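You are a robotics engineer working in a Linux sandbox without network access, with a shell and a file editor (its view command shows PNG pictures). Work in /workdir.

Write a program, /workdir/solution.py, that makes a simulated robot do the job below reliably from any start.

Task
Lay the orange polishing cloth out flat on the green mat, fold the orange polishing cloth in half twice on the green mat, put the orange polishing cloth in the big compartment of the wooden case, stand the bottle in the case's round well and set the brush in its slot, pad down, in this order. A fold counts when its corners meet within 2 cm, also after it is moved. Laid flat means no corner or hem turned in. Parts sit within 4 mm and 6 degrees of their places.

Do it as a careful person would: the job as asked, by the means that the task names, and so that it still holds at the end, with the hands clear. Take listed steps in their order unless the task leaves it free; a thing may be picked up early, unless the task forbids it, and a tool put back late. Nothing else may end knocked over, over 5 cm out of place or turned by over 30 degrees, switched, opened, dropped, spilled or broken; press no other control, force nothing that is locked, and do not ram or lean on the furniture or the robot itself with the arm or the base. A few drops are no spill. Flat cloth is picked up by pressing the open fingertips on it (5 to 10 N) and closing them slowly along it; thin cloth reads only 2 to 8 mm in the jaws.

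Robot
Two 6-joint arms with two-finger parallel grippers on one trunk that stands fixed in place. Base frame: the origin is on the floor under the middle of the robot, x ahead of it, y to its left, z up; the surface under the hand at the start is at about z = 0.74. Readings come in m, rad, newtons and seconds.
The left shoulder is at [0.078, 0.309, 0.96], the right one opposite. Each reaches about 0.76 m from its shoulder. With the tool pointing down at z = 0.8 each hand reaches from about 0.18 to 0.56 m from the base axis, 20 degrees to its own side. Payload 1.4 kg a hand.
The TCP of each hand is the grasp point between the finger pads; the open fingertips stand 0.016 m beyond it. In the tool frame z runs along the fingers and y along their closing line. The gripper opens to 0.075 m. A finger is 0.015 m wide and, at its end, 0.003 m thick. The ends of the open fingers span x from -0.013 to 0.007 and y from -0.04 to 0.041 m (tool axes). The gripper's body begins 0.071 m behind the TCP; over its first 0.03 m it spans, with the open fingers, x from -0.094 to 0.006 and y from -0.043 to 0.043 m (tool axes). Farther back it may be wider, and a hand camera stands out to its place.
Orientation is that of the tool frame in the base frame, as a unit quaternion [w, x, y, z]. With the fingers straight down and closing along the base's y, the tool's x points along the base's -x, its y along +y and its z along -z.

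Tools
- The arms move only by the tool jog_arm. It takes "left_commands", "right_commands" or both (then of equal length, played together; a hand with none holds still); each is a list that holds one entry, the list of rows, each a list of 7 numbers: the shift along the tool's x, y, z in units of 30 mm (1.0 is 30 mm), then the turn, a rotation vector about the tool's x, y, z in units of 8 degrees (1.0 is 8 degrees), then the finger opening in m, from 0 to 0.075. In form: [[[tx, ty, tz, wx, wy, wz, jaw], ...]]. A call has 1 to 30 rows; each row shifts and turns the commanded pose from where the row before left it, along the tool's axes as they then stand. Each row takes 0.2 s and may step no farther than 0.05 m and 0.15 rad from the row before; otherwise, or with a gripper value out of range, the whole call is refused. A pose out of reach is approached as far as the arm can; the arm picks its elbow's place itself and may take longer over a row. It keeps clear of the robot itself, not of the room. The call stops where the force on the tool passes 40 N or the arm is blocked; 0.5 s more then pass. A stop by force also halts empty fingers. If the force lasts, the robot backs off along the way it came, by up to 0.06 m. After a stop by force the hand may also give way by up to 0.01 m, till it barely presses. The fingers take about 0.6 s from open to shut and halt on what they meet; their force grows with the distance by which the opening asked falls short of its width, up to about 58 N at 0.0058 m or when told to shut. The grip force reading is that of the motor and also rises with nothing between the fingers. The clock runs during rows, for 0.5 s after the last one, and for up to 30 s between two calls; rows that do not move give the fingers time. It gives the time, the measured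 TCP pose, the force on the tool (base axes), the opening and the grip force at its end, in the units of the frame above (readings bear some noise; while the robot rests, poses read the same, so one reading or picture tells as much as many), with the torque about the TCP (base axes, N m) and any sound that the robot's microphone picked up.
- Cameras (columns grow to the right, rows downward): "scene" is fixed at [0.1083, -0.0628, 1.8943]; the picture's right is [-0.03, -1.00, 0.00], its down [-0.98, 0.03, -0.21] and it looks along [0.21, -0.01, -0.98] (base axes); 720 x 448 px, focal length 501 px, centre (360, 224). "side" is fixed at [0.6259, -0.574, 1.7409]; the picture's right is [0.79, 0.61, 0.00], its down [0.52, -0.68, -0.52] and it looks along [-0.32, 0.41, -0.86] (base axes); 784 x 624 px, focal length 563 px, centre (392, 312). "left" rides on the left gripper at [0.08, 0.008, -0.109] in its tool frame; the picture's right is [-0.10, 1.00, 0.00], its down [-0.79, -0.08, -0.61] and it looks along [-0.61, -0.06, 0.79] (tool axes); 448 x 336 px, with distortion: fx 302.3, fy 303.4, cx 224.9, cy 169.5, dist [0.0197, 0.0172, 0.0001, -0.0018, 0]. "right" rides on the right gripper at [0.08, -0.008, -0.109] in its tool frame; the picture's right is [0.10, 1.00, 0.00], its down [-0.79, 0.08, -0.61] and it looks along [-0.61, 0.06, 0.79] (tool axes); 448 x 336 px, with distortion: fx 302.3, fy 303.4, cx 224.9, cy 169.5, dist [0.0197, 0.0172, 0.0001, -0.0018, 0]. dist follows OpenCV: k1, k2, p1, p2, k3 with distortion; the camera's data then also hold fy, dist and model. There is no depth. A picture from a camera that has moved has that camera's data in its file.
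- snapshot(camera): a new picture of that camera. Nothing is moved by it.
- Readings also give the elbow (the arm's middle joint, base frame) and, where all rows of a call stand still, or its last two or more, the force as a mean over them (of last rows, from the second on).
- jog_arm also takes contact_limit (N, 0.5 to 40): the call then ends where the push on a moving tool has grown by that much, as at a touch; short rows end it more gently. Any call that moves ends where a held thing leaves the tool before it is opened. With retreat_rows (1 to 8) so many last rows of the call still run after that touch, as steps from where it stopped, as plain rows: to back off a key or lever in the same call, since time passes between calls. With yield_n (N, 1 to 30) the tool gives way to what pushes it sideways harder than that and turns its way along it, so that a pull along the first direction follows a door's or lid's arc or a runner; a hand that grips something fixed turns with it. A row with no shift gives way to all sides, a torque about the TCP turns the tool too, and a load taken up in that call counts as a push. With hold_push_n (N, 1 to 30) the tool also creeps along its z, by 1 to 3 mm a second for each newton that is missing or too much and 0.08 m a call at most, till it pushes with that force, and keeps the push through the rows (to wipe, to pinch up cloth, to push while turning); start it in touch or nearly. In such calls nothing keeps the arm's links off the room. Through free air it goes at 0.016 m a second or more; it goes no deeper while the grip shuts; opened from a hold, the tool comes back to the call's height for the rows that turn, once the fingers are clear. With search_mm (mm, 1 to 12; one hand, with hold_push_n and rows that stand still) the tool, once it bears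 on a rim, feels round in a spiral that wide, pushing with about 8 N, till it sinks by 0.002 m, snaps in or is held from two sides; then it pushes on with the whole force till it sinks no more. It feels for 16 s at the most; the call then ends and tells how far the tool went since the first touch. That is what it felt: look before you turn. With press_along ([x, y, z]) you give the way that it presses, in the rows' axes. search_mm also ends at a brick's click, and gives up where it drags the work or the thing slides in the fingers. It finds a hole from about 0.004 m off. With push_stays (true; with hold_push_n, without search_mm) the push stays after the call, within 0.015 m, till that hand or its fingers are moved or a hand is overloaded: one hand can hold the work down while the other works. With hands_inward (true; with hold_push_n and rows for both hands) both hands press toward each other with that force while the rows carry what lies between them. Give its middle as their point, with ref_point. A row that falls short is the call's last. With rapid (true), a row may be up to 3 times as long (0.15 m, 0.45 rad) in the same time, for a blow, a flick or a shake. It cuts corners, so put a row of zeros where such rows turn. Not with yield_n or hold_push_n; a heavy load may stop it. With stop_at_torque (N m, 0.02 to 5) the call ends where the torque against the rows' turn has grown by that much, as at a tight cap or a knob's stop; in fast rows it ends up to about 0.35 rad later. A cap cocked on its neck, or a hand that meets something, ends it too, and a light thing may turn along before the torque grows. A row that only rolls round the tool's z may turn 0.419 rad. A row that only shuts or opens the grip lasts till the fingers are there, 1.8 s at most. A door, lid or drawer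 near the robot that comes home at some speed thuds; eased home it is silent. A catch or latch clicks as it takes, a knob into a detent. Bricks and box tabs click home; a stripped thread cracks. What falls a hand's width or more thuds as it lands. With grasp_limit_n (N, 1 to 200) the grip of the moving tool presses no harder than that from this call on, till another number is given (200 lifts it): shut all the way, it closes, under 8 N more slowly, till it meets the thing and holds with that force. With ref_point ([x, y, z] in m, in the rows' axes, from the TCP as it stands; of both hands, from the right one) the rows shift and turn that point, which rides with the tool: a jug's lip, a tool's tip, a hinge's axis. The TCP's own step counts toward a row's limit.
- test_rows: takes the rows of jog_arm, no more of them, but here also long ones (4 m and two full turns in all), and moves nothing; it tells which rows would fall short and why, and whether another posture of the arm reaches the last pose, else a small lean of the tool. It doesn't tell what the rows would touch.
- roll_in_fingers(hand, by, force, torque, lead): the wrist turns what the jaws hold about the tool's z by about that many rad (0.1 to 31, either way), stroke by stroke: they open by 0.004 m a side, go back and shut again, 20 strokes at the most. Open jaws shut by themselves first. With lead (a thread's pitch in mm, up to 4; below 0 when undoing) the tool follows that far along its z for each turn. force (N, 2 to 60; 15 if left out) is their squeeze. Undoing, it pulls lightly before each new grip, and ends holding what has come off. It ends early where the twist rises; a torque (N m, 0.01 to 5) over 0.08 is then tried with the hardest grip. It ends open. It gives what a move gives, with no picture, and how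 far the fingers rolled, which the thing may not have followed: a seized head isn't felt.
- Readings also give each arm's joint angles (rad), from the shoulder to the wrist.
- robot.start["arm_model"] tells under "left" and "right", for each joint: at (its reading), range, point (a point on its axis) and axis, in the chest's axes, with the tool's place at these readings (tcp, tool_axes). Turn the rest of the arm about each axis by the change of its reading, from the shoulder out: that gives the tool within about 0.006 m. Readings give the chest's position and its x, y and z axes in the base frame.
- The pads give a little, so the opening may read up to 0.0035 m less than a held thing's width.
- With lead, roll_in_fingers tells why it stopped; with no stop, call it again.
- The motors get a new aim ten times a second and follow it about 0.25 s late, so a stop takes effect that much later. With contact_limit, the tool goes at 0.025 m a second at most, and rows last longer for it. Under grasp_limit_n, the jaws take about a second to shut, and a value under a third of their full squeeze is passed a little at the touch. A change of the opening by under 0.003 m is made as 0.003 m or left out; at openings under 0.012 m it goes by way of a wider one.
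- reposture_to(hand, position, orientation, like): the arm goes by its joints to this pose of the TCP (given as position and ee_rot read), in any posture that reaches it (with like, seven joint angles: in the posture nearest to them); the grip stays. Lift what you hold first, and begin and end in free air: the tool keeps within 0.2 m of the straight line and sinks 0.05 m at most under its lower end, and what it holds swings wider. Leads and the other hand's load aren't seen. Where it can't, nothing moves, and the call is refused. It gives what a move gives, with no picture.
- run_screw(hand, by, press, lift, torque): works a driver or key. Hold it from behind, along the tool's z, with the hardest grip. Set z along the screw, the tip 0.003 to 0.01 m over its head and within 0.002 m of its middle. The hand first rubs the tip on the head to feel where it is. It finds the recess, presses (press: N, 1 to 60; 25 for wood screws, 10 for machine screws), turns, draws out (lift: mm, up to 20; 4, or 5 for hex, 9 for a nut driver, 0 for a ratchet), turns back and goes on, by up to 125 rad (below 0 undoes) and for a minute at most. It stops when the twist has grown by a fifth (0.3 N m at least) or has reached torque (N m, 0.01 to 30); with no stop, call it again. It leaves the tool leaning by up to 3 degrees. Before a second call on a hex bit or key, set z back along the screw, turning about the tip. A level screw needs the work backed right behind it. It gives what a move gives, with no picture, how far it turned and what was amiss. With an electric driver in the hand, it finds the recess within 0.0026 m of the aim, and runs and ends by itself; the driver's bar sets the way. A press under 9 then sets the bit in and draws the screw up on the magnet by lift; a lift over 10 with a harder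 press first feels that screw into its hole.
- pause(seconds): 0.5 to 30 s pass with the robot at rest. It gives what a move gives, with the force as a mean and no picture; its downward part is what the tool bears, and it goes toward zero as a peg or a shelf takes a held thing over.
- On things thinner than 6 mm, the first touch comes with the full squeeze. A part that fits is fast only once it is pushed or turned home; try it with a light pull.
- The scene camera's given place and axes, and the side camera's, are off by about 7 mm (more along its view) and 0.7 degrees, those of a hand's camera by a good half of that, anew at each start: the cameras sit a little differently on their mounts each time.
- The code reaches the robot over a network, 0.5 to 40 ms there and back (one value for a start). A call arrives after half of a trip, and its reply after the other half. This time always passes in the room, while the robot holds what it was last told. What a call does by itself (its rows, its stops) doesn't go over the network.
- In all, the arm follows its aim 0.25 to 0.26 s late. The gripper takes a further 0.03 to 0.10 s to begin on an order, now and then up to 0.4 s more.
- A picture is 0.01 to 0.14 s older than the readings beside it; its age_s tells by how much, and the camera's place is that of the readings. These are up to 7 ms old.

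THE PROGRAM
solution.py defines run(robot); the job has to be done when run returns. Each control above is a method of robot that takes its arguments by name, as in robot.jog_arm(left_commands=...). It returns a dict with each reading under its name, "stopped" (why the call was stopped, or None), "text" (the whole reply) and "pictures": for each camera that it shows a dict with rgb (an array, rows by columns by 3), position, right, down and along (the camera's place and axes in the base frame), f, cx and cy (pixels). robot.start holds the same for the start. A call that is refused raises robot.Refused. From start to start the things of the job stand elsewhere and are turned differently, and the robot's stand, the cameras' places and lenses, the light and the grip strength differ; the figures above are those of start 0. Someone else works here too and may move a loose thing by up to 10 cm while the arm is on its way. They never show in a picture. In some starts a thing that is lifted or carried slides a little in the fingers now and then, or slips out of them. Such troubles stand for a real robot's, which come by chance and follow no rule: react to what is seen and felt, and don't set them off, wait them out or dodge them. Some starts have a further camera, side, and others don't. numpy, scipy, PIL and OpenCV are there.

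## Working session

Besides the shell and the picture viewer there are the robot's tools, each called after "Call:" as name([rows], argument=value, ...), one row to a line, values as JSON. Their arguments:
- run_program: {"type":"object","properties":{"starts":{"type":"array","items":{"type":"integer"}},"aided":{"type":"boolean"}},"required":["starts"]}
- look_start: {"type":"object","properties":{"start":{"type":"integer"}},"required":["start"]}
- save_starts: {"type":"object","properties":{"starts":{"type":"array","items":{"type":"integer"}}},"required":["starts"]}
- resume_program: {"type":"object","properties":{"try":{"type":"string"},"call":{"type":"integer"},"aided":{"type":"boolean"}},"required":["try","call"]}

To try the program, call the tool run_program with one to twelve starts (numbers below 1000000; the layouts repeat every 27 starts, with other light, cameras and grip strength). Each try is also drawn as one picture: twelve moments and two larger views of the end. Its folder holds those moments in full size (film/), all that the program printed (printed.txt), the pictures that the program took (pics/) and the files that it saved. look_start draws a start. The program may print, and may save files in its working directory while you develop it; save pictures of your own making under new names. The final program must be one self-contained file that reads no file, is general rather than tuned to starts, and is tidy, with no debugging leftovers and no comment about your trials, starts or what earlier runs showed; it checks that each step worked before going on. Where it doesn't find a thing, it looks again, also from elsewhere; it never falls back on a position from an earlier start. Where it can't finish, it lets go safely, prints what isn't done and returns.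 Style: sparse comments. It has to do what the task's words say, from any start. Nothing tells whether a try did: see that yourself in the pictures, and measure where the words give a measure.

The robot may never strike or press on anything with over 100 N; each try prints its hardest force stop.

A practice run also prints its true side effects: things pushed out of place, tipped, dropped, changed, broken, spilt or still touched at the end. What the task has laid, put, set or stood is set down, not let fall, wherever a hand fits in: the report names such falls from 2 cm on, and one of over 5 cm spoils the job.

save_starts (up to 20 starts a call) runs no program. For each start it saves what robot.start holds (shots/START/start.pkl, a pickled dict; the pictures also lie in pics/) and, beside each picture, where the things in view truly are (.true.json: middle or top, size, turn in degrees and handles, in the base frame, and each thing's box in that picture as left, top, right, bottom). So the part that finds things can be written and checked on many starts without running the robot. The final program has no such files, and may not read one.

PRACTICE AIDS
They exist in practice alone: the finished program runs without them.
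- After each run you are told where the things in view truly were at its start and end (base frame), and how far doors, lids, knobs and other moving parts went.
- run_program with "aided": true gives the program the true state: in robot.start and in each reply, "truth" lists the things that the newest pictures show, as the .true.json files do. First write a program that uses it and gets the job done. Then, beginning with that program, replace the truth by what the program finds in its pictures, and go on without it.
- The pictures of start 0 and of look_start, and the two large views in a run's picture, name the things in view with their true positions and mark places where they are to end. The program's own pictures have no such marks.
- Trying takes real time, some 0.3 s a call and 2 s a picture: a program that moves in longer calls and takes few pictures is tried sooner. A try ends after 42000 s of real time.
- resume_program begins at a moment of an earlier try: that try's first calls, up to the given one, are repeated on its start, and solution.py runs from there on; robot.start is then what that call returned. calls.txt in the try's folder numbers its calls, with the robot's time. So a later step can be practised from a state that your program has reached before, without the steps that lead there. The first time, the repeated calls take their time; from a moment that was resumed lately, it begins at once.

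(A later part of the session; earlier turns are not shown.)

```bash
cd /workdir && cat src/h_run.py && cat src/dev.py && cat tools/build.py
```

```text
# ---------------------------------------------------------------- the job

def job(rig):
    """Yields what is still to be done, before each step."""
    yield "the cloth, the bottle and the brush"
    rig.calibrate()
    locate_case(rig)
    say(rig, 'cal')  # DEV
    put_cloth_away(rig)
    yield "the bottle and the brush"
    stow(rig, Bottle)
    yield "the brush"
    stow(rig, Brush)
    yield "the bottle"
    if not is_stowed(rig, Bottle):
        stow(rig, Bottle)
    yield "the cloth"
    must(is_packed(rig), "it no longer lies folded in the case")


def run(robot):
    rig, left_over = Rig(robot), None
    try:
        for left_over in job(rig):
            pass
        print("The cloth, the bottle and the brush are in the case.")
    except (Failed, robot.Refused) as trouble:
        print("Not put away: %s (%s)." % (left_over, trouble))
    for finish in (put_down, put_down):
        with suppress(Failed, robot.Refused):
            return finish(rig)


# ---- DEV
import pickle, base64, time as _time
np.set_printoptions(precision=3, suppress=True, linewidth=170)
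import builtins
def print(*a, **k):
    with open('log.txt', 'a') as f: builtins.print(*a, file=f, **k)
LIMIT = 600
class Spy:
    def __init__(s, robot):
        s.r = robot; s.start = robot.start; s.Refused = robot.Refused; s.truth = {}; s.n = 0; s.t = 0
        s.note(robot.start)
    def note(s, r):
        for x in r.get('truth', []): s.truth[x['name']] = x
        s.t = r.get('time', s.t)
    def __getattr__(s, k):
        def f(**kw):
            if s.t > LIMIT: raise Failed('dev limit')
            r = getattr(s.r, k)(**kw); s.n += 1; s.note(r)
            if k == 'jog_arm':
                for l in r['text'].split('\n'):
                    if 'out of reach' in l: print('   !', s.n, l[:170])
                if r['stopped'] and 'contact_limit' not in kw: print('   ! stopped', s.n, r['stopped'][11:90], [f.name for f in __import__('traceback').extract_stack()][-5:-2], r['left_wrist_force'], r['right_wrist_force'], r['left_position'], r['right_position'])
            return r
        return f
def tru(rig, P):
    P = np.array(P, float); m = np.array(rig.robot.truth['green mat']['top'])
    P[..., :2] = (P[..., :2] - m[:2]) @ rig.mat.R[:2, :2].T + rig.mat.centre
    return P
def own(rig): return tru(rig, rig.robot.truth['orange polishing cloth']['own_corners'])
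def mm(v): return np.round(np.asarray(v) * 1000).astype(int).tolist()
_states = {}
def checkpoint(rig, **extra):
    _states[rig.robot.n] = dict(mat=(rig.mat.centre, rig.mat.yaw), fixed=rig.fixed, wood=rig.wood, obstacles=rig.obstacles, case=rig.case and (rig.case.p, rig.case.R), extra=extra, truth=dict(rig.robot.truth),
        arms=[(a.error, a.command, a.jaw, a.holding, a.body) for a in rig.arms])
    pickle.dump(_states, open('state.pkl', 'wb'))
def say(rig, what, look=False, **extra):
    if look: keep(rig, what, rig.overview()[::-1])
    checkpoint(rig, **extra)
    t = rig.robot.truth.get('orange polishing cloth')
    if t is None or what in ('over', 'stowed', 'cal'): print('[%d %.0fs] %s' % (rig.robot.n, rig.robot.t, what)); return
    print('[%d %.0fs] %s open %.2f top %d' % (rig.robot.n, rig.robot.t, what, t['lies_open'], 1000 * (t['top_z'] - TABLE)),
          str(mm(own(rig) - at(rig.mat.centre))).replace(' ', ''), 'w', mm([a.width * 10 for a in rig.arms]))
    if t['top_z'] < 0.7: raise Failed('fell')
def begin(robot):
    rig = Rig(Spy(robot))
    if RESUME:
        now = np.r_[rig.left.reading[0], rig.right.reading[0]]
        def off(z):
            a, b = z[1]['truth'].get('orange polishing cloth'), rig.robot.truth.get('orange polishing cloth')
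            return norm(np.r_[z[1]['arms'][0][1][0], z[1]['arms'][1][1][0]] - now) + (norm(np.array(a['own_corners']) - b['own_corners']) if b else 0)
        n, s = min(pickle.loads(base64.b64decode(RESUME)), key=off)
        if 'orange polishing cloth' not in rig.robot.truth:
            rig.robot.snapshot(camera='scene'); n, s = min(pickle.loads(base64.b64decode(RESUME)), key=off); n += 1
        rig.mat = Mat(*s['mat']); rig.fixed = s['fixed']; rig.robot.n = n
        rig.robot.truth = {**s['truth'], **rig.robot.truth}
        for a, z in zip(rig.arms, s['arms']): a.error, a.command, a.jaw, a.holding, a.body = z
        for a in rig.arms: a.error = np.r_[a.error, 0, 0, 0][:20]; a.holding *= not (a.holding < 0.001 and a.width > 0.015)
        rig.wood, rig.obstacles = s['wood'], s['obstacles']
        rig.order = s.get('order', [0, 1, 2, 3]); rig.extra = s['extra']; rig.edge = -0.185
        if s.get('case'): rig.case = Case(*s['case'])
        if not any(a.holding for a in rig.arms) and all(tip(a)[2] > 0.15 for a in rig.arms):
            for a in rig.arms: a.astray = True; a.command = a.nominal(rig.home(a))
            rig.park()
    else:
        rig.calibrate(); say(rig, 'cal')
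    return rig
real_run = run
def spreadof(rig):
    c = own(rig); return '%d/%d' % (mm(np.linalg.norm(c[:, None, :2] - c[:, :2], axis=2).max()), mm(np.linalg.norm(c[:, None] - c, axis=2).max()))
def run(robot):
    try: main(robot)
    except Exception:
        import traceback; print('EXC', traceback.format_exc().strip().split('\n')[-1], [(f.name, f.lineno) for f in traceback.extract_tb(__import__('sys').exc_info()[2])][1:-2])
_data = []; _moved = []
def keep(rig, label, views, **extra):
    t = rig.robot.truth.get('orange polishing cloth')
    _data.append(dict(label=label, n=rig.robot.n, views=[dict(v.__dict__) for v in views], mat=(rig.mat.centre, rig.mat.yaw), own=own(rig) if t else None,
                      truth=dict(rig.robot.truth), tips=[tip(a) if a.holding else None for a in rig.arms], **extra))
    pickle.dump(_data[-1], open('d%03d.pkl' % len(_data), 'wb'))
def tell(rig, what, thing, view=None):
    name = {'Bottle': 'cleaner bottle', 'Brush': 'record brush', 'Case': 'wooden case'}[type(thing).__name__]
    t = rig.robot.truth.get(name)
    if view is not None: keep(rig, what, [view], thing=(type(thing).__name__, thing.p, thing.R))
    if t is None: print('  [%d] %s %s' % (rig.robot.n, what, name), mm(thing.p), 's%.2f' % thing.score); return
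    c = thing.p + thing.R[:, 2] * {'Bottle': 0.049, 'Brush': 0.015, 'Case': 0.018}[type(thing).__name__]
    T = tru(rig, t['centre'])
    cs = rig.robot.truth.get('wooden case')
    print('  [%d] %-9s %-6s err %s s%.2f tilt %.1f/%s yaw %.1f/%s' % (rig.robot.n, what, name.split()[-1], np.round((c - T) * 1000, 1), thing.score, np.degrees(np.arccos(min(1, thing.R[2, 2]))), t['tilt'],
          np.degrees(heading(thing.R[:, 0]) - rig.mat.yaw), t['yaw'] + 90), 'in case', mm(np.array(t['centre']) - [*cs['centre'][:2], TABLE]) if cs else '')
def shot(rig, arm, label): keep(rig, label, [rig.look(arm)])
def all3(rig, label, third='side'):
    for cam in (rig.left, rig.right, third if third in rig.fixed else 'scene'): shot(rig, cam, label)
def closeups(rig, what):
    rig.park(); views = rig.overview()[::-1]
    c = at(tru(rig, rig.robot.truth['orange polishing cloth']['centre']))
    keep(rig, what, views + [inspect(rig, rig.left, c, 0.17)])
    rig.park(); say(rig, what)

def rel(rig, name, yaw, cam=None):
    shot(rig, cam or rig.right, 'f'); checkpoint(rig); c = own(rig); Rz = rot([0, 0, yaw])
    c = c[getattr(rig, 'order', [0, 1, 2, 3])]
    print('  [%d] %-6s' % (rig.robot.n, name), spreadof(rig), str(mm(((c[1:] - c[0]) @ Rz))).replace(' ', ''), 'b', mm([*rig.mat.local(c[0]), c[0, 2] - TABLE]))
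def ordered(rig):
    c = rig.mat.local(own(rig)); c -= c.mean(0)
    rig.order = [int(np.argmax(c @ k)) for k in ((1, 1), (-1, 1), (-1, -1), (1, -1))]
def gauge(rig, what):
    if not rig.robot.truth: return
    rig.robot.snapshot(camera='side' if 'side' in rig.fixed else 'scene'); c = own(rig)
    print('   gauge', what, '%d' % (100 * np.linalg.norm(c[:, None] - c, axis=2).sum() / 2 / 1.708), 'low', mm(c[:, 2].min() - TABLE))
import sys,pickle,base64,glob
# build.py part part ... [@run:n ...]
res=[];parts=[]
for a in sys.argv[1:]:
    if a[0]=='@':
        d,n=a[1:].split(':');n=int(n)
        st=pickle.load(open(f'/workdir/runs/{d}/state.pkl','rb')); res.append((n,st[n]))
        import numpy as np
        for k in sorted(st):
            t=st[k]['truth'].get('orange polishing cloth')
            if k<=n and t and t['lies_open']>0.93:
                c=np.array(t['own_corners'])[:,:2]; c-=c.mean(0); st[n]['order']=[int(np.argmax(c@k)) for k in ((1,1),(-1,1),(-1,-1),(1,-1))]
    else: parts+=('a_core b_hands c_see d_spread e_fold f_things g_stow h_run dev'.split() if a=='ALL' else [a])
s=''.join(open(f'/workdir/src/{p}.py').read() for p in parts)
if 'dev' in parts: s+='\nRESUME = '+(repr(base64.b64encode(pickle.dumps(res))) if res else 'None')+'\n'
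compile(s,'solution.py','exec')
open('/workdir/solution.py','w').write(s)
import symtable,builtins
top=symtable.symtable(s,'s','exec'); known={x.get_name() for x in top.get_symbols() if x.is_assigned() or x.is_imported() or x.is_namespace()}|set(dir(builtins))
def walk(t):
    for x in t.get_symbols():
        if x.is_global() and x.is_referenced() and x.get_name() not in known: print('UNDEFINED',x.get_name(),'in',t.get_name())
    for c in t.get_children(): walk(c)
walk(top)
import re,collections
print(*['TWICE '+k for k,v in collections.Counter(re.findall(r'^def (\w+)',s,re.M)).items() if v>1 and k not in('run','spreadof')],end='')
```

```bash
cd /workdir && cat src/a_core.py
```

```text
"""Spread, fold and pack the polishing cloth, then stow the bottle and the brush."""
import re
from collections import namedtuple
from contextlib import suppress
from itertools import chain, product

import cv2
import numpy as np
from scipy import ndimage as ndi
from scipy.optimize import least_squares
from scipy.spatial import ConvexHull
from scipy.spatial.transform import Rotation

TABLE = 0.74
MAT_HALF = np.array([0.15, 0.18])
OPEN = 0.075
TIP = 0.016
UP = np.array([0.0, 0.0, 1.0])
DOWN = np.diag([-1.0, 1.0, -1.0])


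class Failed(Exception):
    pass


class Setback(Failed):
    """A step went wrong in a way that another try may mend."""


def must(done, what="a move was cut short"):
    if not done:
        raise Setback(what)


# ---------------------------------------------------------------- geometry

def rot(v):
    return cv2.Rodrigues(np.array(v, float))[0]


def rotvec(R):
    return Rotation.from_matrix(R).as_rotvec()


def norm(v):
    return float(np.linalg.norm(v))


def unit(v):
    v = np.asarray(v, float)
    return v / (np.linalg.norm(v, axis=-1, keepdims=True) + 1e-12)


def heading(v):
    return float(np.arctan2(v[1], v[0]))


def way(angle):
    return np.array([np.cos(angle), np.sin(angle)])


def wrap(angle, period=2 * np.pi):
    return (angle + period / 2) % period - period / 2


def at(xy, height=0.0):
    return np.array([xy[0], xy[1], TABLE + height])


def tool(yaw, tilt=0.0, lean=0.0):
    """Fingers down, closing across `yaw`; tilt swings them towards `yaw`, lean to its left."""
    return rot([0, 0, yaw]) @ rot([lean, 0, 0]) @ rot([0, -tilt, 0]) @ DOWN


def blend(a, b, t):
    return a[0] + (b[0] - a[0]) * t, a[1] @ rot(rotvec(a[1].T @ b[1]) * t)


class View:
    """A picture with the pose of its camera."""

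    def __init__(self, pic):
        self.rgb = np.asarray(pic["rgb"])
        self.pos = np.array(pic["position"], float)
        axes = np.array([pic["right"], pic["down"], pic["along"]], float).T
        self.R = Rotation.from_matrix(axes).as_matrix()
        self.K = np.array([[pic["f"], 0, pic["cx"] - 0.5],
                           [0, pic.get("fy", pic["f"]), pic["cy"] - 0.5], [0, 0, 1]], float)
        self.dist = np.array(pic.get("dist", np.zeros(5)), float)
        self.hidden = np.zeros(self.rgb.shape[:2], np.uint8)

    def hide(self, points):
        hull = cv2.convexHull(np.round(self.project(points)).astype(np.int32))
        cv2.fillConvexPoly(self.hidden, hull, 1)
        cv2.polylines(self.hidden, [hull], True, 1, 4)

    def tones(self, pixels):
        tones = chroma(self.rgb, 0.6 * pixels) * np.float32([2, 1.5, 1])
        return np.where(self.hidden[..., None], np.nan, tones)

    def rays(self, uv):
        uv = np.asarray(uv, float).reshape(-1, 1, 2)
        flat = cv2.undistortPoints(uv, self.K, self.dist).reshape(-1, 2)
        return unit(np.c_[flat, np.ones(len(flat))])

    def hit(self, uv, height=0.0):
        d = self.rays(uv) @ self.R.T
        return self.pos + d * ((TABLE + height - self.pos[2]) / np.minimum(d[:, 2], -1e-3))[:, None]

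    def project(self, points):
        c = (np.asarray(points, float) - self.pos) @ self.R
        z = np.maximum(c[..., 2], 1e-3)
        x, y = np.clip(c[..., 0] / z, -3, 3), np.clip(c[..., 1] / z, -3, 3)
        k1, k2, p1, p2, k3 = self.dist
        r2 = np.minimum(x * x + y * y, 1.5)
        gain = 1 + r2 * (k1 + r2 * (k2 + r2 * k3))
        u = x * gain + 2 * p1 * x * y + p2 * (r2 + 2 * x * x)
        v = y * gain + p1 * (r2 + 2 * y * y) + 2 * p2 * x * y
        uv = np.stack([u * self.K[0, 0] + self.K[0, 2], v * self.K[1, 1] + self.K[1, 2]], -1)
        uv[c[..., 2] < 1e-3] = -1e4
        return uv

    def sample(self, image, points, fill=0.0):
        """Values of `image` where these 3-D points (a 2-D array of them) appear."""
        uv = self.project(points).astype(np.float32)
        return cv2.remap(image.astype(np.float32), uv[..., 0], uv[..., 1], cv2.INTER_LINEAR,
                         borderValue=(fill,) * 4)


class Grid:
    """A square raster on the table: rows run along x, columns along y."""

    def __init__(self, centre, half, step):
        self.step = step
        self.origin = np.array(centre[:2], float) - half
        n = int(round(2 * half / step)) + 1
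        self.xy = self.origin + np.stack(np.mgrid[:n, :n], -1) * step

    def points(self, height=0.0):
        return np.dstack([self.xy, np.full(self.xy.shape[:2], TABLE + height)])

    def cell(self, xy):
        return (np.asarray(xy, float)[..., :2] - self.origin) / self.step

    def value(self, image, xy):
        c = self.cell(xy)
        flat = ndi.map_coordinates(image.astype(np.float32), c.reshape(-1, 2).T, order=1)
        return flat.reshape(c.shape[:-1])


# ---------------------------------------------------------------- arms

REST = np.array([0, 0, np.pi / 2, np.pi / 2, np.pi / 2, 0])
LOW = np.array([-2.58, -1.53, 0.50, -1.535, 0.035, -2.059])
HIGH = np.array([2.58, 2.05, 3.05, 1.535, 3.106, 2.059])
WRIST = np.array([-0.044, 0, -0.1663])
FINGERTIPS = np.array([[0.0056, -0.0396, TIP], [0.0056, 0.0396, TIP]])
FINGER = [np.array([(x, y, z) for z, low, high, thick in part for x in (low, high) for y in (0, thick)]) for part in (
    ((TIP, -0.013, 0.007, 0.004), (-0.005, -0.02, 0.008, 0.008)),
    ((-0.005, -0.02, 0.008, 0.008), (-0.07, -0.04, 0.02, 0.03)))]
SAG = np.radians([0, 0.033, 0.06, 0.22, 0.2, 0])
STIFFNESS = np.array([80, 80, 80, 10, 10, 10])
PLAY = np.radians([0, 0, 0, 0.08, 0.14, 0])
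# base shift and tilt, six joint zeros, camera shift and turn, the base's own share of shift and yaw
PRIOR = np.array([0.02, 0.012, 0.003, 0.004, 0.014, 0.012, 0.008, 0.01, 0.05, 0.025, 0.06,
                  0.006, 0.004, 0.007, 0.007, 0.005, 0.005, 0.006, 0.006, 0.012])


class Arm:
    """Kinematics of one arm, as read from the motors and as calibrated against the mat."""

    def __init__(self, side, start):
        self.side = side
        self.sign = s = 1 if side == "left" else -1
        self.base = np.array([0.06, 0.3 * s])
        self.pivots = np.array([[0.06, 0, 0.9191], [0.08, 0, 0.96], [0.08, 0, 1.224], [0.325, 0, 1.284],
                                [0.3645, 0, 1.21], [0.325, 0, 1.1747]]) + [0, 0.3 * s, 0]
        self.axes = np.array([[0, 0, -s], [0, 1, 0], [0, 1, 0], [0, 1, 0], [s, 0, 0], [0, 0, s]], float)
        self.rest_tcp = np.array([0.281, 0.3 * s, 1.0437])
        self.lens = np.array([0.0802, 0.0078, -0.1102] if s > 0 else [0.0792, -0.0067, -0.1089])
        self.lens_axes = rot(np.radians([-28.45, -31.36, 91.71] if s > 0 else [-30.55, -27.72, 81.04]))
        self.error = np.zeros(len(PRIOR))
        self.jaw = OPEN
        self.holding = 0.0
        self.body = 0.0
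        self.astray = False
        self.read(start)
        self.command = self.reading

    def read(self, reply):
        w, x, y, z = reply[self.side + "_ee_rot"]
        self.reading = (np.array(reply[self.side + "_position"], float),
                        Rotation.from_quat([x, y, z, w]).as_matrix())
        self.q = np.array(reply[self.side + "_joint angles"], float)[[0, 1, 3, 4, 5, 6]]
        self.width = reply[self.side + "_grip_width"]
        self.grip = reply[self.side + "_grasp_force"]
        self.force = np.array(reply.get(self.side + "_mean force", reply[self.side + "_wrist_force"]), float)

    def chain(self, q, R=np.eye(3), t=np.zeros(3)):
        pivots, axes = np.zeros((6, 3)), np.zeros((6, 3))
        for i, (o, a) in enumerate(zip(self.pivots, self.axes)):
            pivots[i], axes[i] = R @ o + t, R @ a
            turn = rot(a * (q[i] - REST[i]))
            R, t = R @ turn, t + R @ (o - turn @ o)
        return (R @ self.rest_tcp + t, R @ DOWN), pivots, axes

    def joints(self, pose):
        """Joint angles for a pose, and how far each stays inside its range."""
        p, R = pose
        w = p + R @ WRIST - [*self.base, 0.96]
        yaw = np.arctan2(w[1], w[0])
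        M = rot([0, 0, -yaw]) @ R @ DOWN
        pitch, swing = np.arctan2(M[0, 2], M[2, 2]), np.arcsin(np.clip(-M[1, 2], -1, 1))
        roll = np.arctan2(M[1, 0], M[1, 1])
        r, z = np.hypot(w[0], w[1]) - 0.02 + 0.074 * np.sin(pitch), w[2] + 0.074 * np.cos(pitch)
        upper, fore = 0.264, np.hypot(0.245, 0.06)
        c = (r * r + z * z - upper ** 2 - fore ** 2) / (2 * upper * fore)
        bend = np.arccos(np.clip(c, -1, 1))
        shoulder = np.arctan2(r, z) - np.arctan2(fore * np.sin(bend), upper + fore * np.cos(bend))
        elbow = bend - np.arctan2(0.245, 0.06)
        s = self.sign
        q = np.array([-s * yaw, shoulder, elbow, pitch - shoulder - elbow, s * swing, s * roll]) + REST
        slack = q - LOW
        slack[2] = 1.07 * (0.966 - c)
        return q, np.minimum(slack, HIGH - q)

    def true_chain(self, q):
        (p, R), o, a = self.chain(q)
        wrist = p + R @ WRIST
        masses = np.array([1.2, 1.0, 0.45, 0.4, 0.35, 0.75])
        centres = np.array([(o[1] + o[2]) / 2, (o[2] + o[3]) / 2, o[3], (o[3] + wrist) / 2, wrist,
                            p + R @ [-0.035, 0, -0.09]])
        load = np.zeros(6)
        for i, first in ((1, 0), (2, 1), (3, 3), (4, 4)):
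            arm = masses[first:] @ (centres[first:] - o[i])
            load[i] = 9.81 * (a[i, 1] * arm[0] - a[i, 0] * arm[1])
        e = self.error
        # Of the base's error, less shows as the elbow straightens; the mat's share of it stays.
        own, tilt = np.array([e[6:9] @ [-0.084, 0.18, 0.24] + e[17], e[18], e[2]]), np.array([e[3], e[4], 0])
        lever, slip = np.cross(a[2], o[3] - o[2]), own + np.cross(tilt, o[3] - o[0])
        shown = (1 + (slip @ (o[3] - o[1]) / (0.155 * abs(lever @ (o[3] - o[1])) + 1e-5)) ** 20) ** -0.05
        R = rot(shown * tilt - (1 - shown) * e[19] * UP)
        q = q + e[5:11] + SAG * load + PLAY * np.tanh(load / 0.1)
        return self.chain(q, R, e[:3] - (1 - shown) * own + o[0] - R @ o[0])

    def true(self, pose):
        """Where the tool really is when the motors read `pose`."""
        q = self.joints(pose)[0]
        (p0, R0), (p1, R1) = self.chain(q)[0], self.true_chain(q)[0]
        return p1 + pose[0] - p0, R1 @ rot(rotvec(R0.T @ pose[1]))

    def nominal(self, pose):
        guess = pose
        for _ in range(6):
            p, R = self.true(guess)
            guess = guess[0] + pose[0] - p, rot(rotvec(pose[1] @ R.T @ guess[1]))
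            if norm(pose[0] - p) < 0.0005:
                break
        return guess

    def margin(self, pose):
        rough = self.joints(pose)[1].min()
        return self.joints(self.nominal(pose))[1].min() if -0.2 < rough < 0.35 else rough

    @property
    def pose(self):
        return self.true(self.reading)

    @property
    def aim(self):
        return self.true(self.command)

    def pressing(self, pose, newtons, point=(0, 0, TIP)):
        """The command under which this point of the tool at `pose` bears straight down with this force."""
        q = self.joints(self.nominal(pose))[0]
        (p, R), o, a = self.chain(q)
        return self.chain(q - newtons * np.cross(a, p + R @ point - o)[:, 2] / STIFFNESS)[0]

    def bearing(self, xy):
        return heading(np.asarray(xy)[:2] - self.base)

    def camera(self, pose):
        e = self.error
        return pose[0] + pose[1] @ (self.lens + e[11:14]), pose[1] @ self.lens_axes @ rot(e[14:17])

    def place(self, view):
        """Gives a hand picture the true pose of its camera."""
        if not hasattr(view, "reading"):
            R = view.R @ self.lens_axes.T
            view.reading = (view.pos - R @ self.lens, R)
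        view.tool = self.true(view.reading)
        view.pos, view.R = self.camera(view.tool)
        return view

    def slopes(self, view):
        """The twist of the camera for a change of each part of the error."""
        q, error, twists = self.joints(view.reading)[0], self.error, []
        p0, R0 = self.camera(self.true_chain(q)[0])
        for self.error in error + 1e-4 * np.eye(len(error)):
            p, R = self.camera(self.true_chain(q)[0])
            twists.append([*(p - p0), *(R @ R0.T)[[2, 0, 1], [1, 2, 0]]])
        self.error = error
        return np.array(twists).T / 1e-4

    def calibrate(self, views, mat):
        edges = [(v, v.rays(uv)) for v in views for uv in [mat_edge(v)] if len(uv) > 10]
        tips = find_fingertips(views)
        if len(edges) < 4:
            return False
        loose = np.linalg.inv(np.diag(np.repeat([0.0004, 0.0012], 3) ** 2))
        for k in range(18):
            H, g = np.diag(1 / PRIOR ** 2), -self.error / PRIOR ** 2
            misses = []
            for view, rays in edges:
                self.place(view)
                r, J = mat.misfit(view.pos, view.R, rays)
                misses.append(np.abs(r))
                T = self.slopes(view)
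                Jw = J / (1.44 * (1 + (r / max(1.0, 40 * 0.75 ** k)) ** 2))[:, None]
                keep = T.T @ loose @ np.linalg.inv(loose + J.T @ Jw)
                H += keep @ J.T @ Jw @ T
                g -= keep @ Jw.T @ r
            for tip, ray in zip(FINGERTIPS, tips):
                axes = self.lens_axes @ rot(self.error[14:17])
                c = axes.T @ (tip - self.lens - self.error[11:14])
                P = np.array([[1, 0, -c[0] / c[2]], [0, 1, -c[1] / c[2]]]) / c[2] / 0.0018
                J = np.zeros((2, len(PRIOR)))
                J[:, 11:14], J[:, 14:17] = -P @ axes.T, P @ np.cross(np.eye(3), c)
                r = (c[:2] / c[2] - ray[:2] / ray[2]) / 0.0018
                w = 1 / (1 + (norm(r) / max(4.0, 100 * 0.5 ** k)) ** 2)
                H += w * J.T @ J
                g -= w * J.T @ r
            self.error = self.error + np.linalg.solve(H, g) * min(1, 4 * 0.82 ** k)
        for view in views:
            self.place(view)
        self.fit = np.median(np.concatenate(misses))
        return self.fit < 0.8


def find_fingertips(views):
    light = np.median([v.rgb.astype(np.float32).sum(2) for v in views], 0)
    found = []
    for left in (90, 250):
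        patch = light[85:190, left:left + 110]
        dark = cv2.resize(patch, None, fx=4, fy=4) < np.percentile(patch, [3, 60]).mean()
        v, u = np.nonzero(largest(dark))
        top = v < v.min() + 6
        found.append([(u[top].mean() + 0.5) / 4 - 0.5 + left, v.min() / 4 + 84.5])
    return views[0].rays(found)


def largest(mask):
    labels, count = ndi.label(mask)
    return labels == np.argmax(np.bincount(labels[mask])) if count else mask


# ---------------------------------------------------------------- the mat

def greenness(rgb, blur=0.8):
    im = cv2.GaussianBlur(rgb.astype(np.float32), (0, 0), blur)
    light = im.sum(2) + 10
    green = (im[..., 1] - im[..., 0]) / light
    return green, light, (green > 0.03) & (im[..., 1] > im[..., 2]) & (light > 120)


def chroma(rgb, blur=0.7):
    """Redness, yellowness and brightness, all as logarithms."""
    log = np.log(cv2.GaussianBlur(rgb.astype(np.float32), (0, 0), blur) + 4)
    return np.dstack([log[..., 0] - log[..., 1], log[..., 1] - log[..., 2], log[..., 0]])


def mat_edge(view):
    """Sub-pixel points where the mat meets the bare table."""
    green, light, mask = greenness(view.rgb)
    mask = cv2.morphologyEx(mask.astype(np.uint8), cv2.MORPH_OPEN, np.ones((3, 3), np.uint8))
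    steps = np.arange(-5, 5.01, 0.5)
    found = [np.zeros((0, 2))]
    for c in cv2.findContours(mask, cv2.RETR_EXTERNAL, cv2.CHAIN_APPROX_NONE)[0]:
        if cv2.contourArea(c) < 300:
            continue
        c = c[:, 0].astype(float)
        t = unit(np.roll(c, -4, 0) - np.roll(c, 4, 0))
        out = np.c_[-t[:, 1], t[:, 0]]
        P = c[:, None] + out[:, None] * steps[:, None]
        G, L = (ndi.map_coordinates(a, [P[..., 1], P[..., 0]], order=1) for a in (green, light))
        good = (G[:, 0] > 0.05) & (G[:, -1] < -0.04) & (G[:, -1] > -0.19) & (L.min(1) > 0.65 * L[:, 0])
        D = G * L
        f = (D - D[:, -1:]) / (D[:, :1] - D[:, -1:] + 1e-6)
        i, n = np.maximum(np.argmax(f < 0.5, 1), 1), np.arange(len(c))
        k = steps[i - 1] + 0.5 * (f[n, i - 1] - 0.5) / (f[n, i - 1] - f[n, i] + 1e-6)
        found.append((c + out * k[:, None])[good][::3])
    return np.vstack(found)


class Mat:
    """The mat is the common reference of all cameras and both arms."""

    def __init__(self, centre, yaw):
        self.centre, self.yaw = np.array(centre, float), yaw
        self.R = rot([0, 0, yaw])

    def point(self, x, y):
        return self.centre + self.R[:2, :2] @ [x, y]

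    def local(self, xy):
        return (np.asarray(xy)[..., :2] - self.centre) @ self.R[:2, :2]

    def misfit(self, pos, R, rays):
        """Miss of each ray from the nearest edge, in pixels, and its slope by a twist of the camera."""
        d = rays @ R.T
        P = pos + d * ((TABLE - pos[2]) / np.minimum(d[:, 2], -1e-3))[:, None]
        local = self.local(P)
        over = np.abs(local) - MAT_HALF
        axis, n = np.argmax(over, 1), np.arange(len(P))
        out, along = self.R.T[axis] * np.sign(local[n, axis])[:, None], self.R.T[1 - axis]
        m = np.cross(P - out * over[n, axis][:, None] - pos, along)
        far = np.linalg.norm(m, axis=1, keepdims=True)
        scale = 302 * np.sign((m * out).sum(1))[:, None]
        return (m * d * scale / far).sum(1), np.c_[np.cross(d, along), np.cross(d, m)] * scale / far

    def table_colour(self, views):
        grid = Grid(self.centre, 0.3, 0.004)
        over = (np.abs(self.local(grid.xy)) - MAT_HALF).max(-1)
        ring = (over > 0.015) & (over < 0.08) & (self.local(grid.xy)[..., 0] > -0.1)
        seen = np.vstack([v.sample(chroma(v.rgb), grid.points(), np.nan)[ring] for v in views])
        seen = seen[np.isfinite(seen[:, 0])]
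        return np.median(seen[(seen[:, 0] > 0.08) & (seen[:, 0] < 0.42) & (seen[:, 2] > 4.3)], 0)

    def table_edge(self, views):
        """The x of the table's near edge: where the colour of the bare strip before the mat ends."""
        xs = -MAT_HALF[0] - np.arange(0.012, 0.12, 0.001)
        points = np.array([[at(self.point(x, y)) for y in np.arange(-0.25, 0.2, 0.005)] for x in xs])
        found = []
        for view in views:
            tones = view.sample(chroma(view.rgb), points)
            bare = np.abs(tones[0] - self.table_colour([view])).sum(-1) < 0.5
            found += list(xs[np.argmax(np.abs(tones - tones[0]).sum(-1) > 0.45, 0)][bare])
        return float(np.median(found))

    def align(self, view):
        """Corrects the pose of a fixed camera."""
        rays = view.rays(mat_edge(view))
        if len(rays) < 30:
            return
        pos, R, x = view.pos, view.R, np.zeros(6)
        sigma = np.repeat([0.012, 0.012], 3)
        for k in range(10):
            r, J = self.misfit(pos + x[:3], rot(x[3:]) @ R, rays)
            Jw = J / (0.3 * (1 + (r / max(0.4, 10 * 0.5 ** k)) ** 2))[:, None]
            x -= np.linalg.solve(J.T @ Jw + np.diag(1 / sigma ** 2), Jw.T @ r + x / sigma ** 2)
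        view.pos, view.R = pos + x[:3], rot(x[3:]) @ R


def find_mat(views):
    fits = []
    for view in views:
        grid = Grid([0.5, 0.0], 0.6, 0.004)
        seen = largest(ndi.binary_opening(view.sample(greenness(view.rgb)[2], grid.points()) > 0.5))
        if seen.sum() * grid.step ** 2 < 0.5 * 4 * MAT_HALF.prod():
            continue
        centre, size, angle = cv2.minAreaRect(grid.xy[seen].astype(np.float32))
        if np.abs(np.sort(size) - 2 * MAT_HALF).max() < 0.025:
            yaw = np.radians(angle) + (np.pi / 2 if size[0] > size[1] else 0)
            fits.append([*centre, wrap(yaw, np.pi)])
    if fits:
        x, y, yaw = np.mean(fits, 0)
        return Mat([x, y], yaw)
    return None


# ---------------------------------------------------------------- motion

class Rig:
    """Both arms and all cameras, in the frame that the mat defines."""

    def __init__(self, robot):
        self.robot = robot
        self.left, self.right = self.arms = [Arm(side, robot.start) for side in ("left", "right")]
        self.fixed = {name: None for name in ("scene", "side") if name in robot.start["pictures"]}
        self.mat = self.edge = self.case = None
        self.wood = {}
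        self.obstacles = []
        self.curl = 0.003

    def other(self, arm):
        return self.left if arm is self.right else self.right

    def read(self, reply):
        for arm in self.arms:
            arm.read(reply)
        for arm in self.arms:
            if arm.holding and arm.width < arm.holding:
                arm.holding = 0.0
                raise Setback("the %s hand lost its hold" % arm.side)

    def jog(self, steps, **options):
        """Plays the first steps in one call; returns how many are behind it, and why it ended early if it did."""
        rows, done, after = {arm: [] for arm in steps[0]}, 0, []
        while done < len(steps) and len(after) < 30:
            parts = 1
            for arm, ((p, R), _) in steps[done].items():
                p0, R0 = arm.command
                length = max(norm(p - p0) / 0.048, norm(rotvec(R0.T @ R)) / 0.145)
                parts = max(parts, np.ceil(length / (3 if options.get("rapid") else 1)))
            for arm, (pose, arm.jaw) in steps[done].items():
                (p0, R0), (p, R) = arm.command, blend(arm.command, pose, 1 / parts)
                row = np.r_[R0.T @ (p - p0) / 0.03, np.degrees(rotvec(R0.T @ R)) / 8]
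                rows[arm].append([*np.where(np.abs(row) < 1e-6, 0, row).tolist(), float(arm.jaw)])
                arm.command = p, R
            done += parts == 1
            after.append((done, {arm: arm.command for arm in rows}))
        reply = self.robot.jog_arm(**{arm.side + "_commands": [rows[arm]] for arm in rows}, **options)
        halt = reply["stopped"] or "".join(re.findall(r".*out of reach.*", reply["text"]))
        if halt:
            row = re.search(r"row (\d+)", halt)
            done, poses = after[min(int(row.group(1)), len(after)) - 1 if row else -1]
            for arm in rows:
                arm.read(reply)
                arm.command = arm.reading if reply["stopped"] or arm.side + " hand" in halt else poses[arm]
                arm.astray = True
        self.read(reply)
        return done, halt

    def send(self, plan, **options):
        """Plays lists of (nominal pose, jaw); returns whether all of it was carried out, or very nearly."""
        steps = [{arm: own[min(i, len(own) - 1)] for arm, own in plan.items()}
                 for i in range(max(len(own) for own in plan.values()))]
        halts = 0
        while steps:
            done, halt = self.jog(steps, **options)
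            if halt:
                halts += 1
                short = [float(metres) for metres in re.findall(r"short by ([\d.]+) m", halt)]
                if halts > 6 or "left the tool" not in halt and max(short, default=1) > 0.02:
                    return False
                done = done if short else max(done - 1, 0)
            steps = steps[done:]
        return True

    def move(self, goals, speed=0.2, jaw=None, rest=0, **options):
        """Takes each arm through its list of true poses, all in step, on straight lines."""
        goals = {arm: [poses] if isinstance(poses, tuple) else poses for arm, poses in goals.items()}
        plan = {arm: [] for arm in goals}
        last = {arm: arm.aim for arm in goals}
        for i in range(max(len(poses) for poses in goals.values())):
            ends = {arm: poses[min(i, len(poses) - 1)] for arm, poses in goals.items()}
            count = max(max(norm(ends[a][0] - last[a][0]) / (0.2 * min(speed, 0.21)),
                            norm(rotvec(last[a][1].T @ ends[a][1])) / min(0.125, speed)) for a in goals)
            count = max(1, int(np.ceil(count)))
            for arm in goals:
                width = arm.jaw if jaw is None else jaw
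                plan[arm] += [(arm.nominal(blend(last[arm], ends[arm], (k + 1) / count)), width)
                              for k in range(count)]
            last = ends
        for steps in plan.values():
            steps += steps[-1:] * rest
        return self.send(plan, **options)

    def swing(self, goals, jaw=None, rest=1):
        """Like move, but through free air by the joints, so that no pose on the way is out of reach."""
        spans = {arm: (arm.joints(arm.command)[0], arm.joints(arm.nominal(pose))[0]) for arm, pose in goals.items()}
        count = 1
        for arm, (q0, q1) in spans.items():
            poses = [arm.chain(q0 + (q1 - q0) * t)[0] for t in np.linspace(0, 1, 9)]
            for (p0, R0), (p1, R1) in zip(poses, poses[1:]):
                count = max(count, int(np.ceil(8 * max(norm(p1 - p0) / 0.045, norm(rotvec(R0.T @ R1)) / 0.14))))
        plan = {arm: [] for arm in spans}
        for (arm, (q0, q1)), k in product(spans.items(), range(count + rest)):
            p, R = arm.chain(q0 + (np.clip(q1, LOW + 0.02, HIGH - 0.02) - q0) * min(k + 1, count) / count)[0]
            lift = max(TABLE + 0.045 - p[2] - TIP * R[2, 2], 0)
            plan[arm].append(((p + lift * UP, R), arm.jaw if jaw is None else jaw))
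        return self.send(plan)

    def grip(self, arms, jaw, rows=1, **options):
        return self.send({arm: [(arm.command, arm.jaw + (jaw - arm.jaw) * (k + 1) / rows) for k in range(rows)]
                          for arm in arms}, **options)

    def look(self, camera):
        name = camera.side if isinstance(camera, Arm) else camera
        view = View(self.robot.snapshot(camera=name)["pictures"][name])
        view.wood = self.wood.get(name)
        if isinstance(camera, Arm):
            camera.place(view)
            view.hidden[262:, 70:] = 1
            for side, part in product((1, -1), FINGER):
                view.hide(view.tool[0] + ((part + [0, camera.width / 2, 0]) * [1, side, 1]) @ view.tool[1].T)
        elif self.fixed[name] is not None:
            view.pos, view.R = self.fixed[name]
        return view

    def overview(self):
        return [self.look(name) for name in self.fixed]

    def home(self, arm, aside=0.52):
        return np.r_[arm.base + 0.242 * way(aside * arm.sign), 0.98], tool((aside - 0.07) * arm.sign, 0.1)

    def park(self, *arms):
        """A halted call leaves the commanded pose in doubt; at home it is set anew."""
        arms = arms or self.arms
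        if self.swing({arm: self.home(arm) for arm in arms}):
            for arm in (arm for arm in arms if arm.astray or norm(arm.reading[0] - arm.command[0]) > 0.015):
                x, y, z, w = Rotation.from_matrix(arm.command[1]).as_quat()
                with suppress(self.robot.Refused):
                    self.read(self.robot.reposture_to(hand=arm.side, position=arm.command[0].tolist(),
                                                      orientation=[w, x, y, z], like=np.insert(arm.q, 2, 0).tolist()))
                    arm.astray = False

    def survey_poses(self, arm, count):
        """Well spread poses from which the hand camera sees the edges of the mat."""
        options = []
        for yaw, tilt, lean, far in product(np.linspace(-1.2, 1.2, 9), np.linspace(-0.4, 0.5, 6),
                                            (-0.35, 0, 0.35), (0.33, 0.40, 0.47)):
            R = tool(arm.bearing(self.mat.centre) + yaw, tilt, lean)
            sight = R @ unit([-0.4, 0, 0.9])
            p = at(self.mat.centre) - far * sight - R @ arm.lens
            q, slack = arm.joints((p, R))
            if slack.min() > 0.1 and sight[2] < -0.6 and p[2] > 0.9 and p[0] > 0.24 and p[1] * arm.sign > -0.14:
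                options.append((q * [2, 1.5, 1.5, 1, 1.5, 0.7], (p, R)))
        chosen = [min(options, key=lambda o: o[0][5])]
        while len(chosen) < count:
            chosen.append(max(options, key=lambda o: min(norm(o[0] - c[0]) for c in chosen)))
        poses = [pose for _, pose in sorted(chosen, key=lambda o: o[0][5])]
        yaw = -arm.sign * arm.bearing(self.mat.centre)
        first, last = (arm.chain([yaw + 0.35 * s, 0.93, 0.63, 1.44, np.pi / 2 + 0.3 * s, 1.25 * s])[0] for s in (-1, 1))
        return [first, *poses, last]

    def calibrate(self):
        self.park()
        for aside in (0.75, 1.0, None):
            views = self.overview()
            self.mat = find_mat(views)
            if self.mat:
                break
            must(aside, "the mat is not to be seen")
            self.swing({arm: self.home(arm, aside) for arm in self.arms})
        for name, view in zip(self.fixed, views):
            self.mat.align(view)
            self.fixed[name] = view.pos, view.R
            self.wood[name] = self.mat.table_colour([view])
        self.edge = self.mat.table_edge(views)
        for arm in self.arms:
            views = []
            for count in (8, 13):
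                for pose in self.survey_poses(arm, count):
                    self.swing({arm: pose})
                    views.append(self.look(arm))
                if arm.calibrate(views, self.mat):
                    break
            else:
                raise Failed("the %s hand's camera does not agree with the mat" % arm.side)
            self.wood[arm.side] = self.mat.table_colour(views)
            self.park(arm)
```

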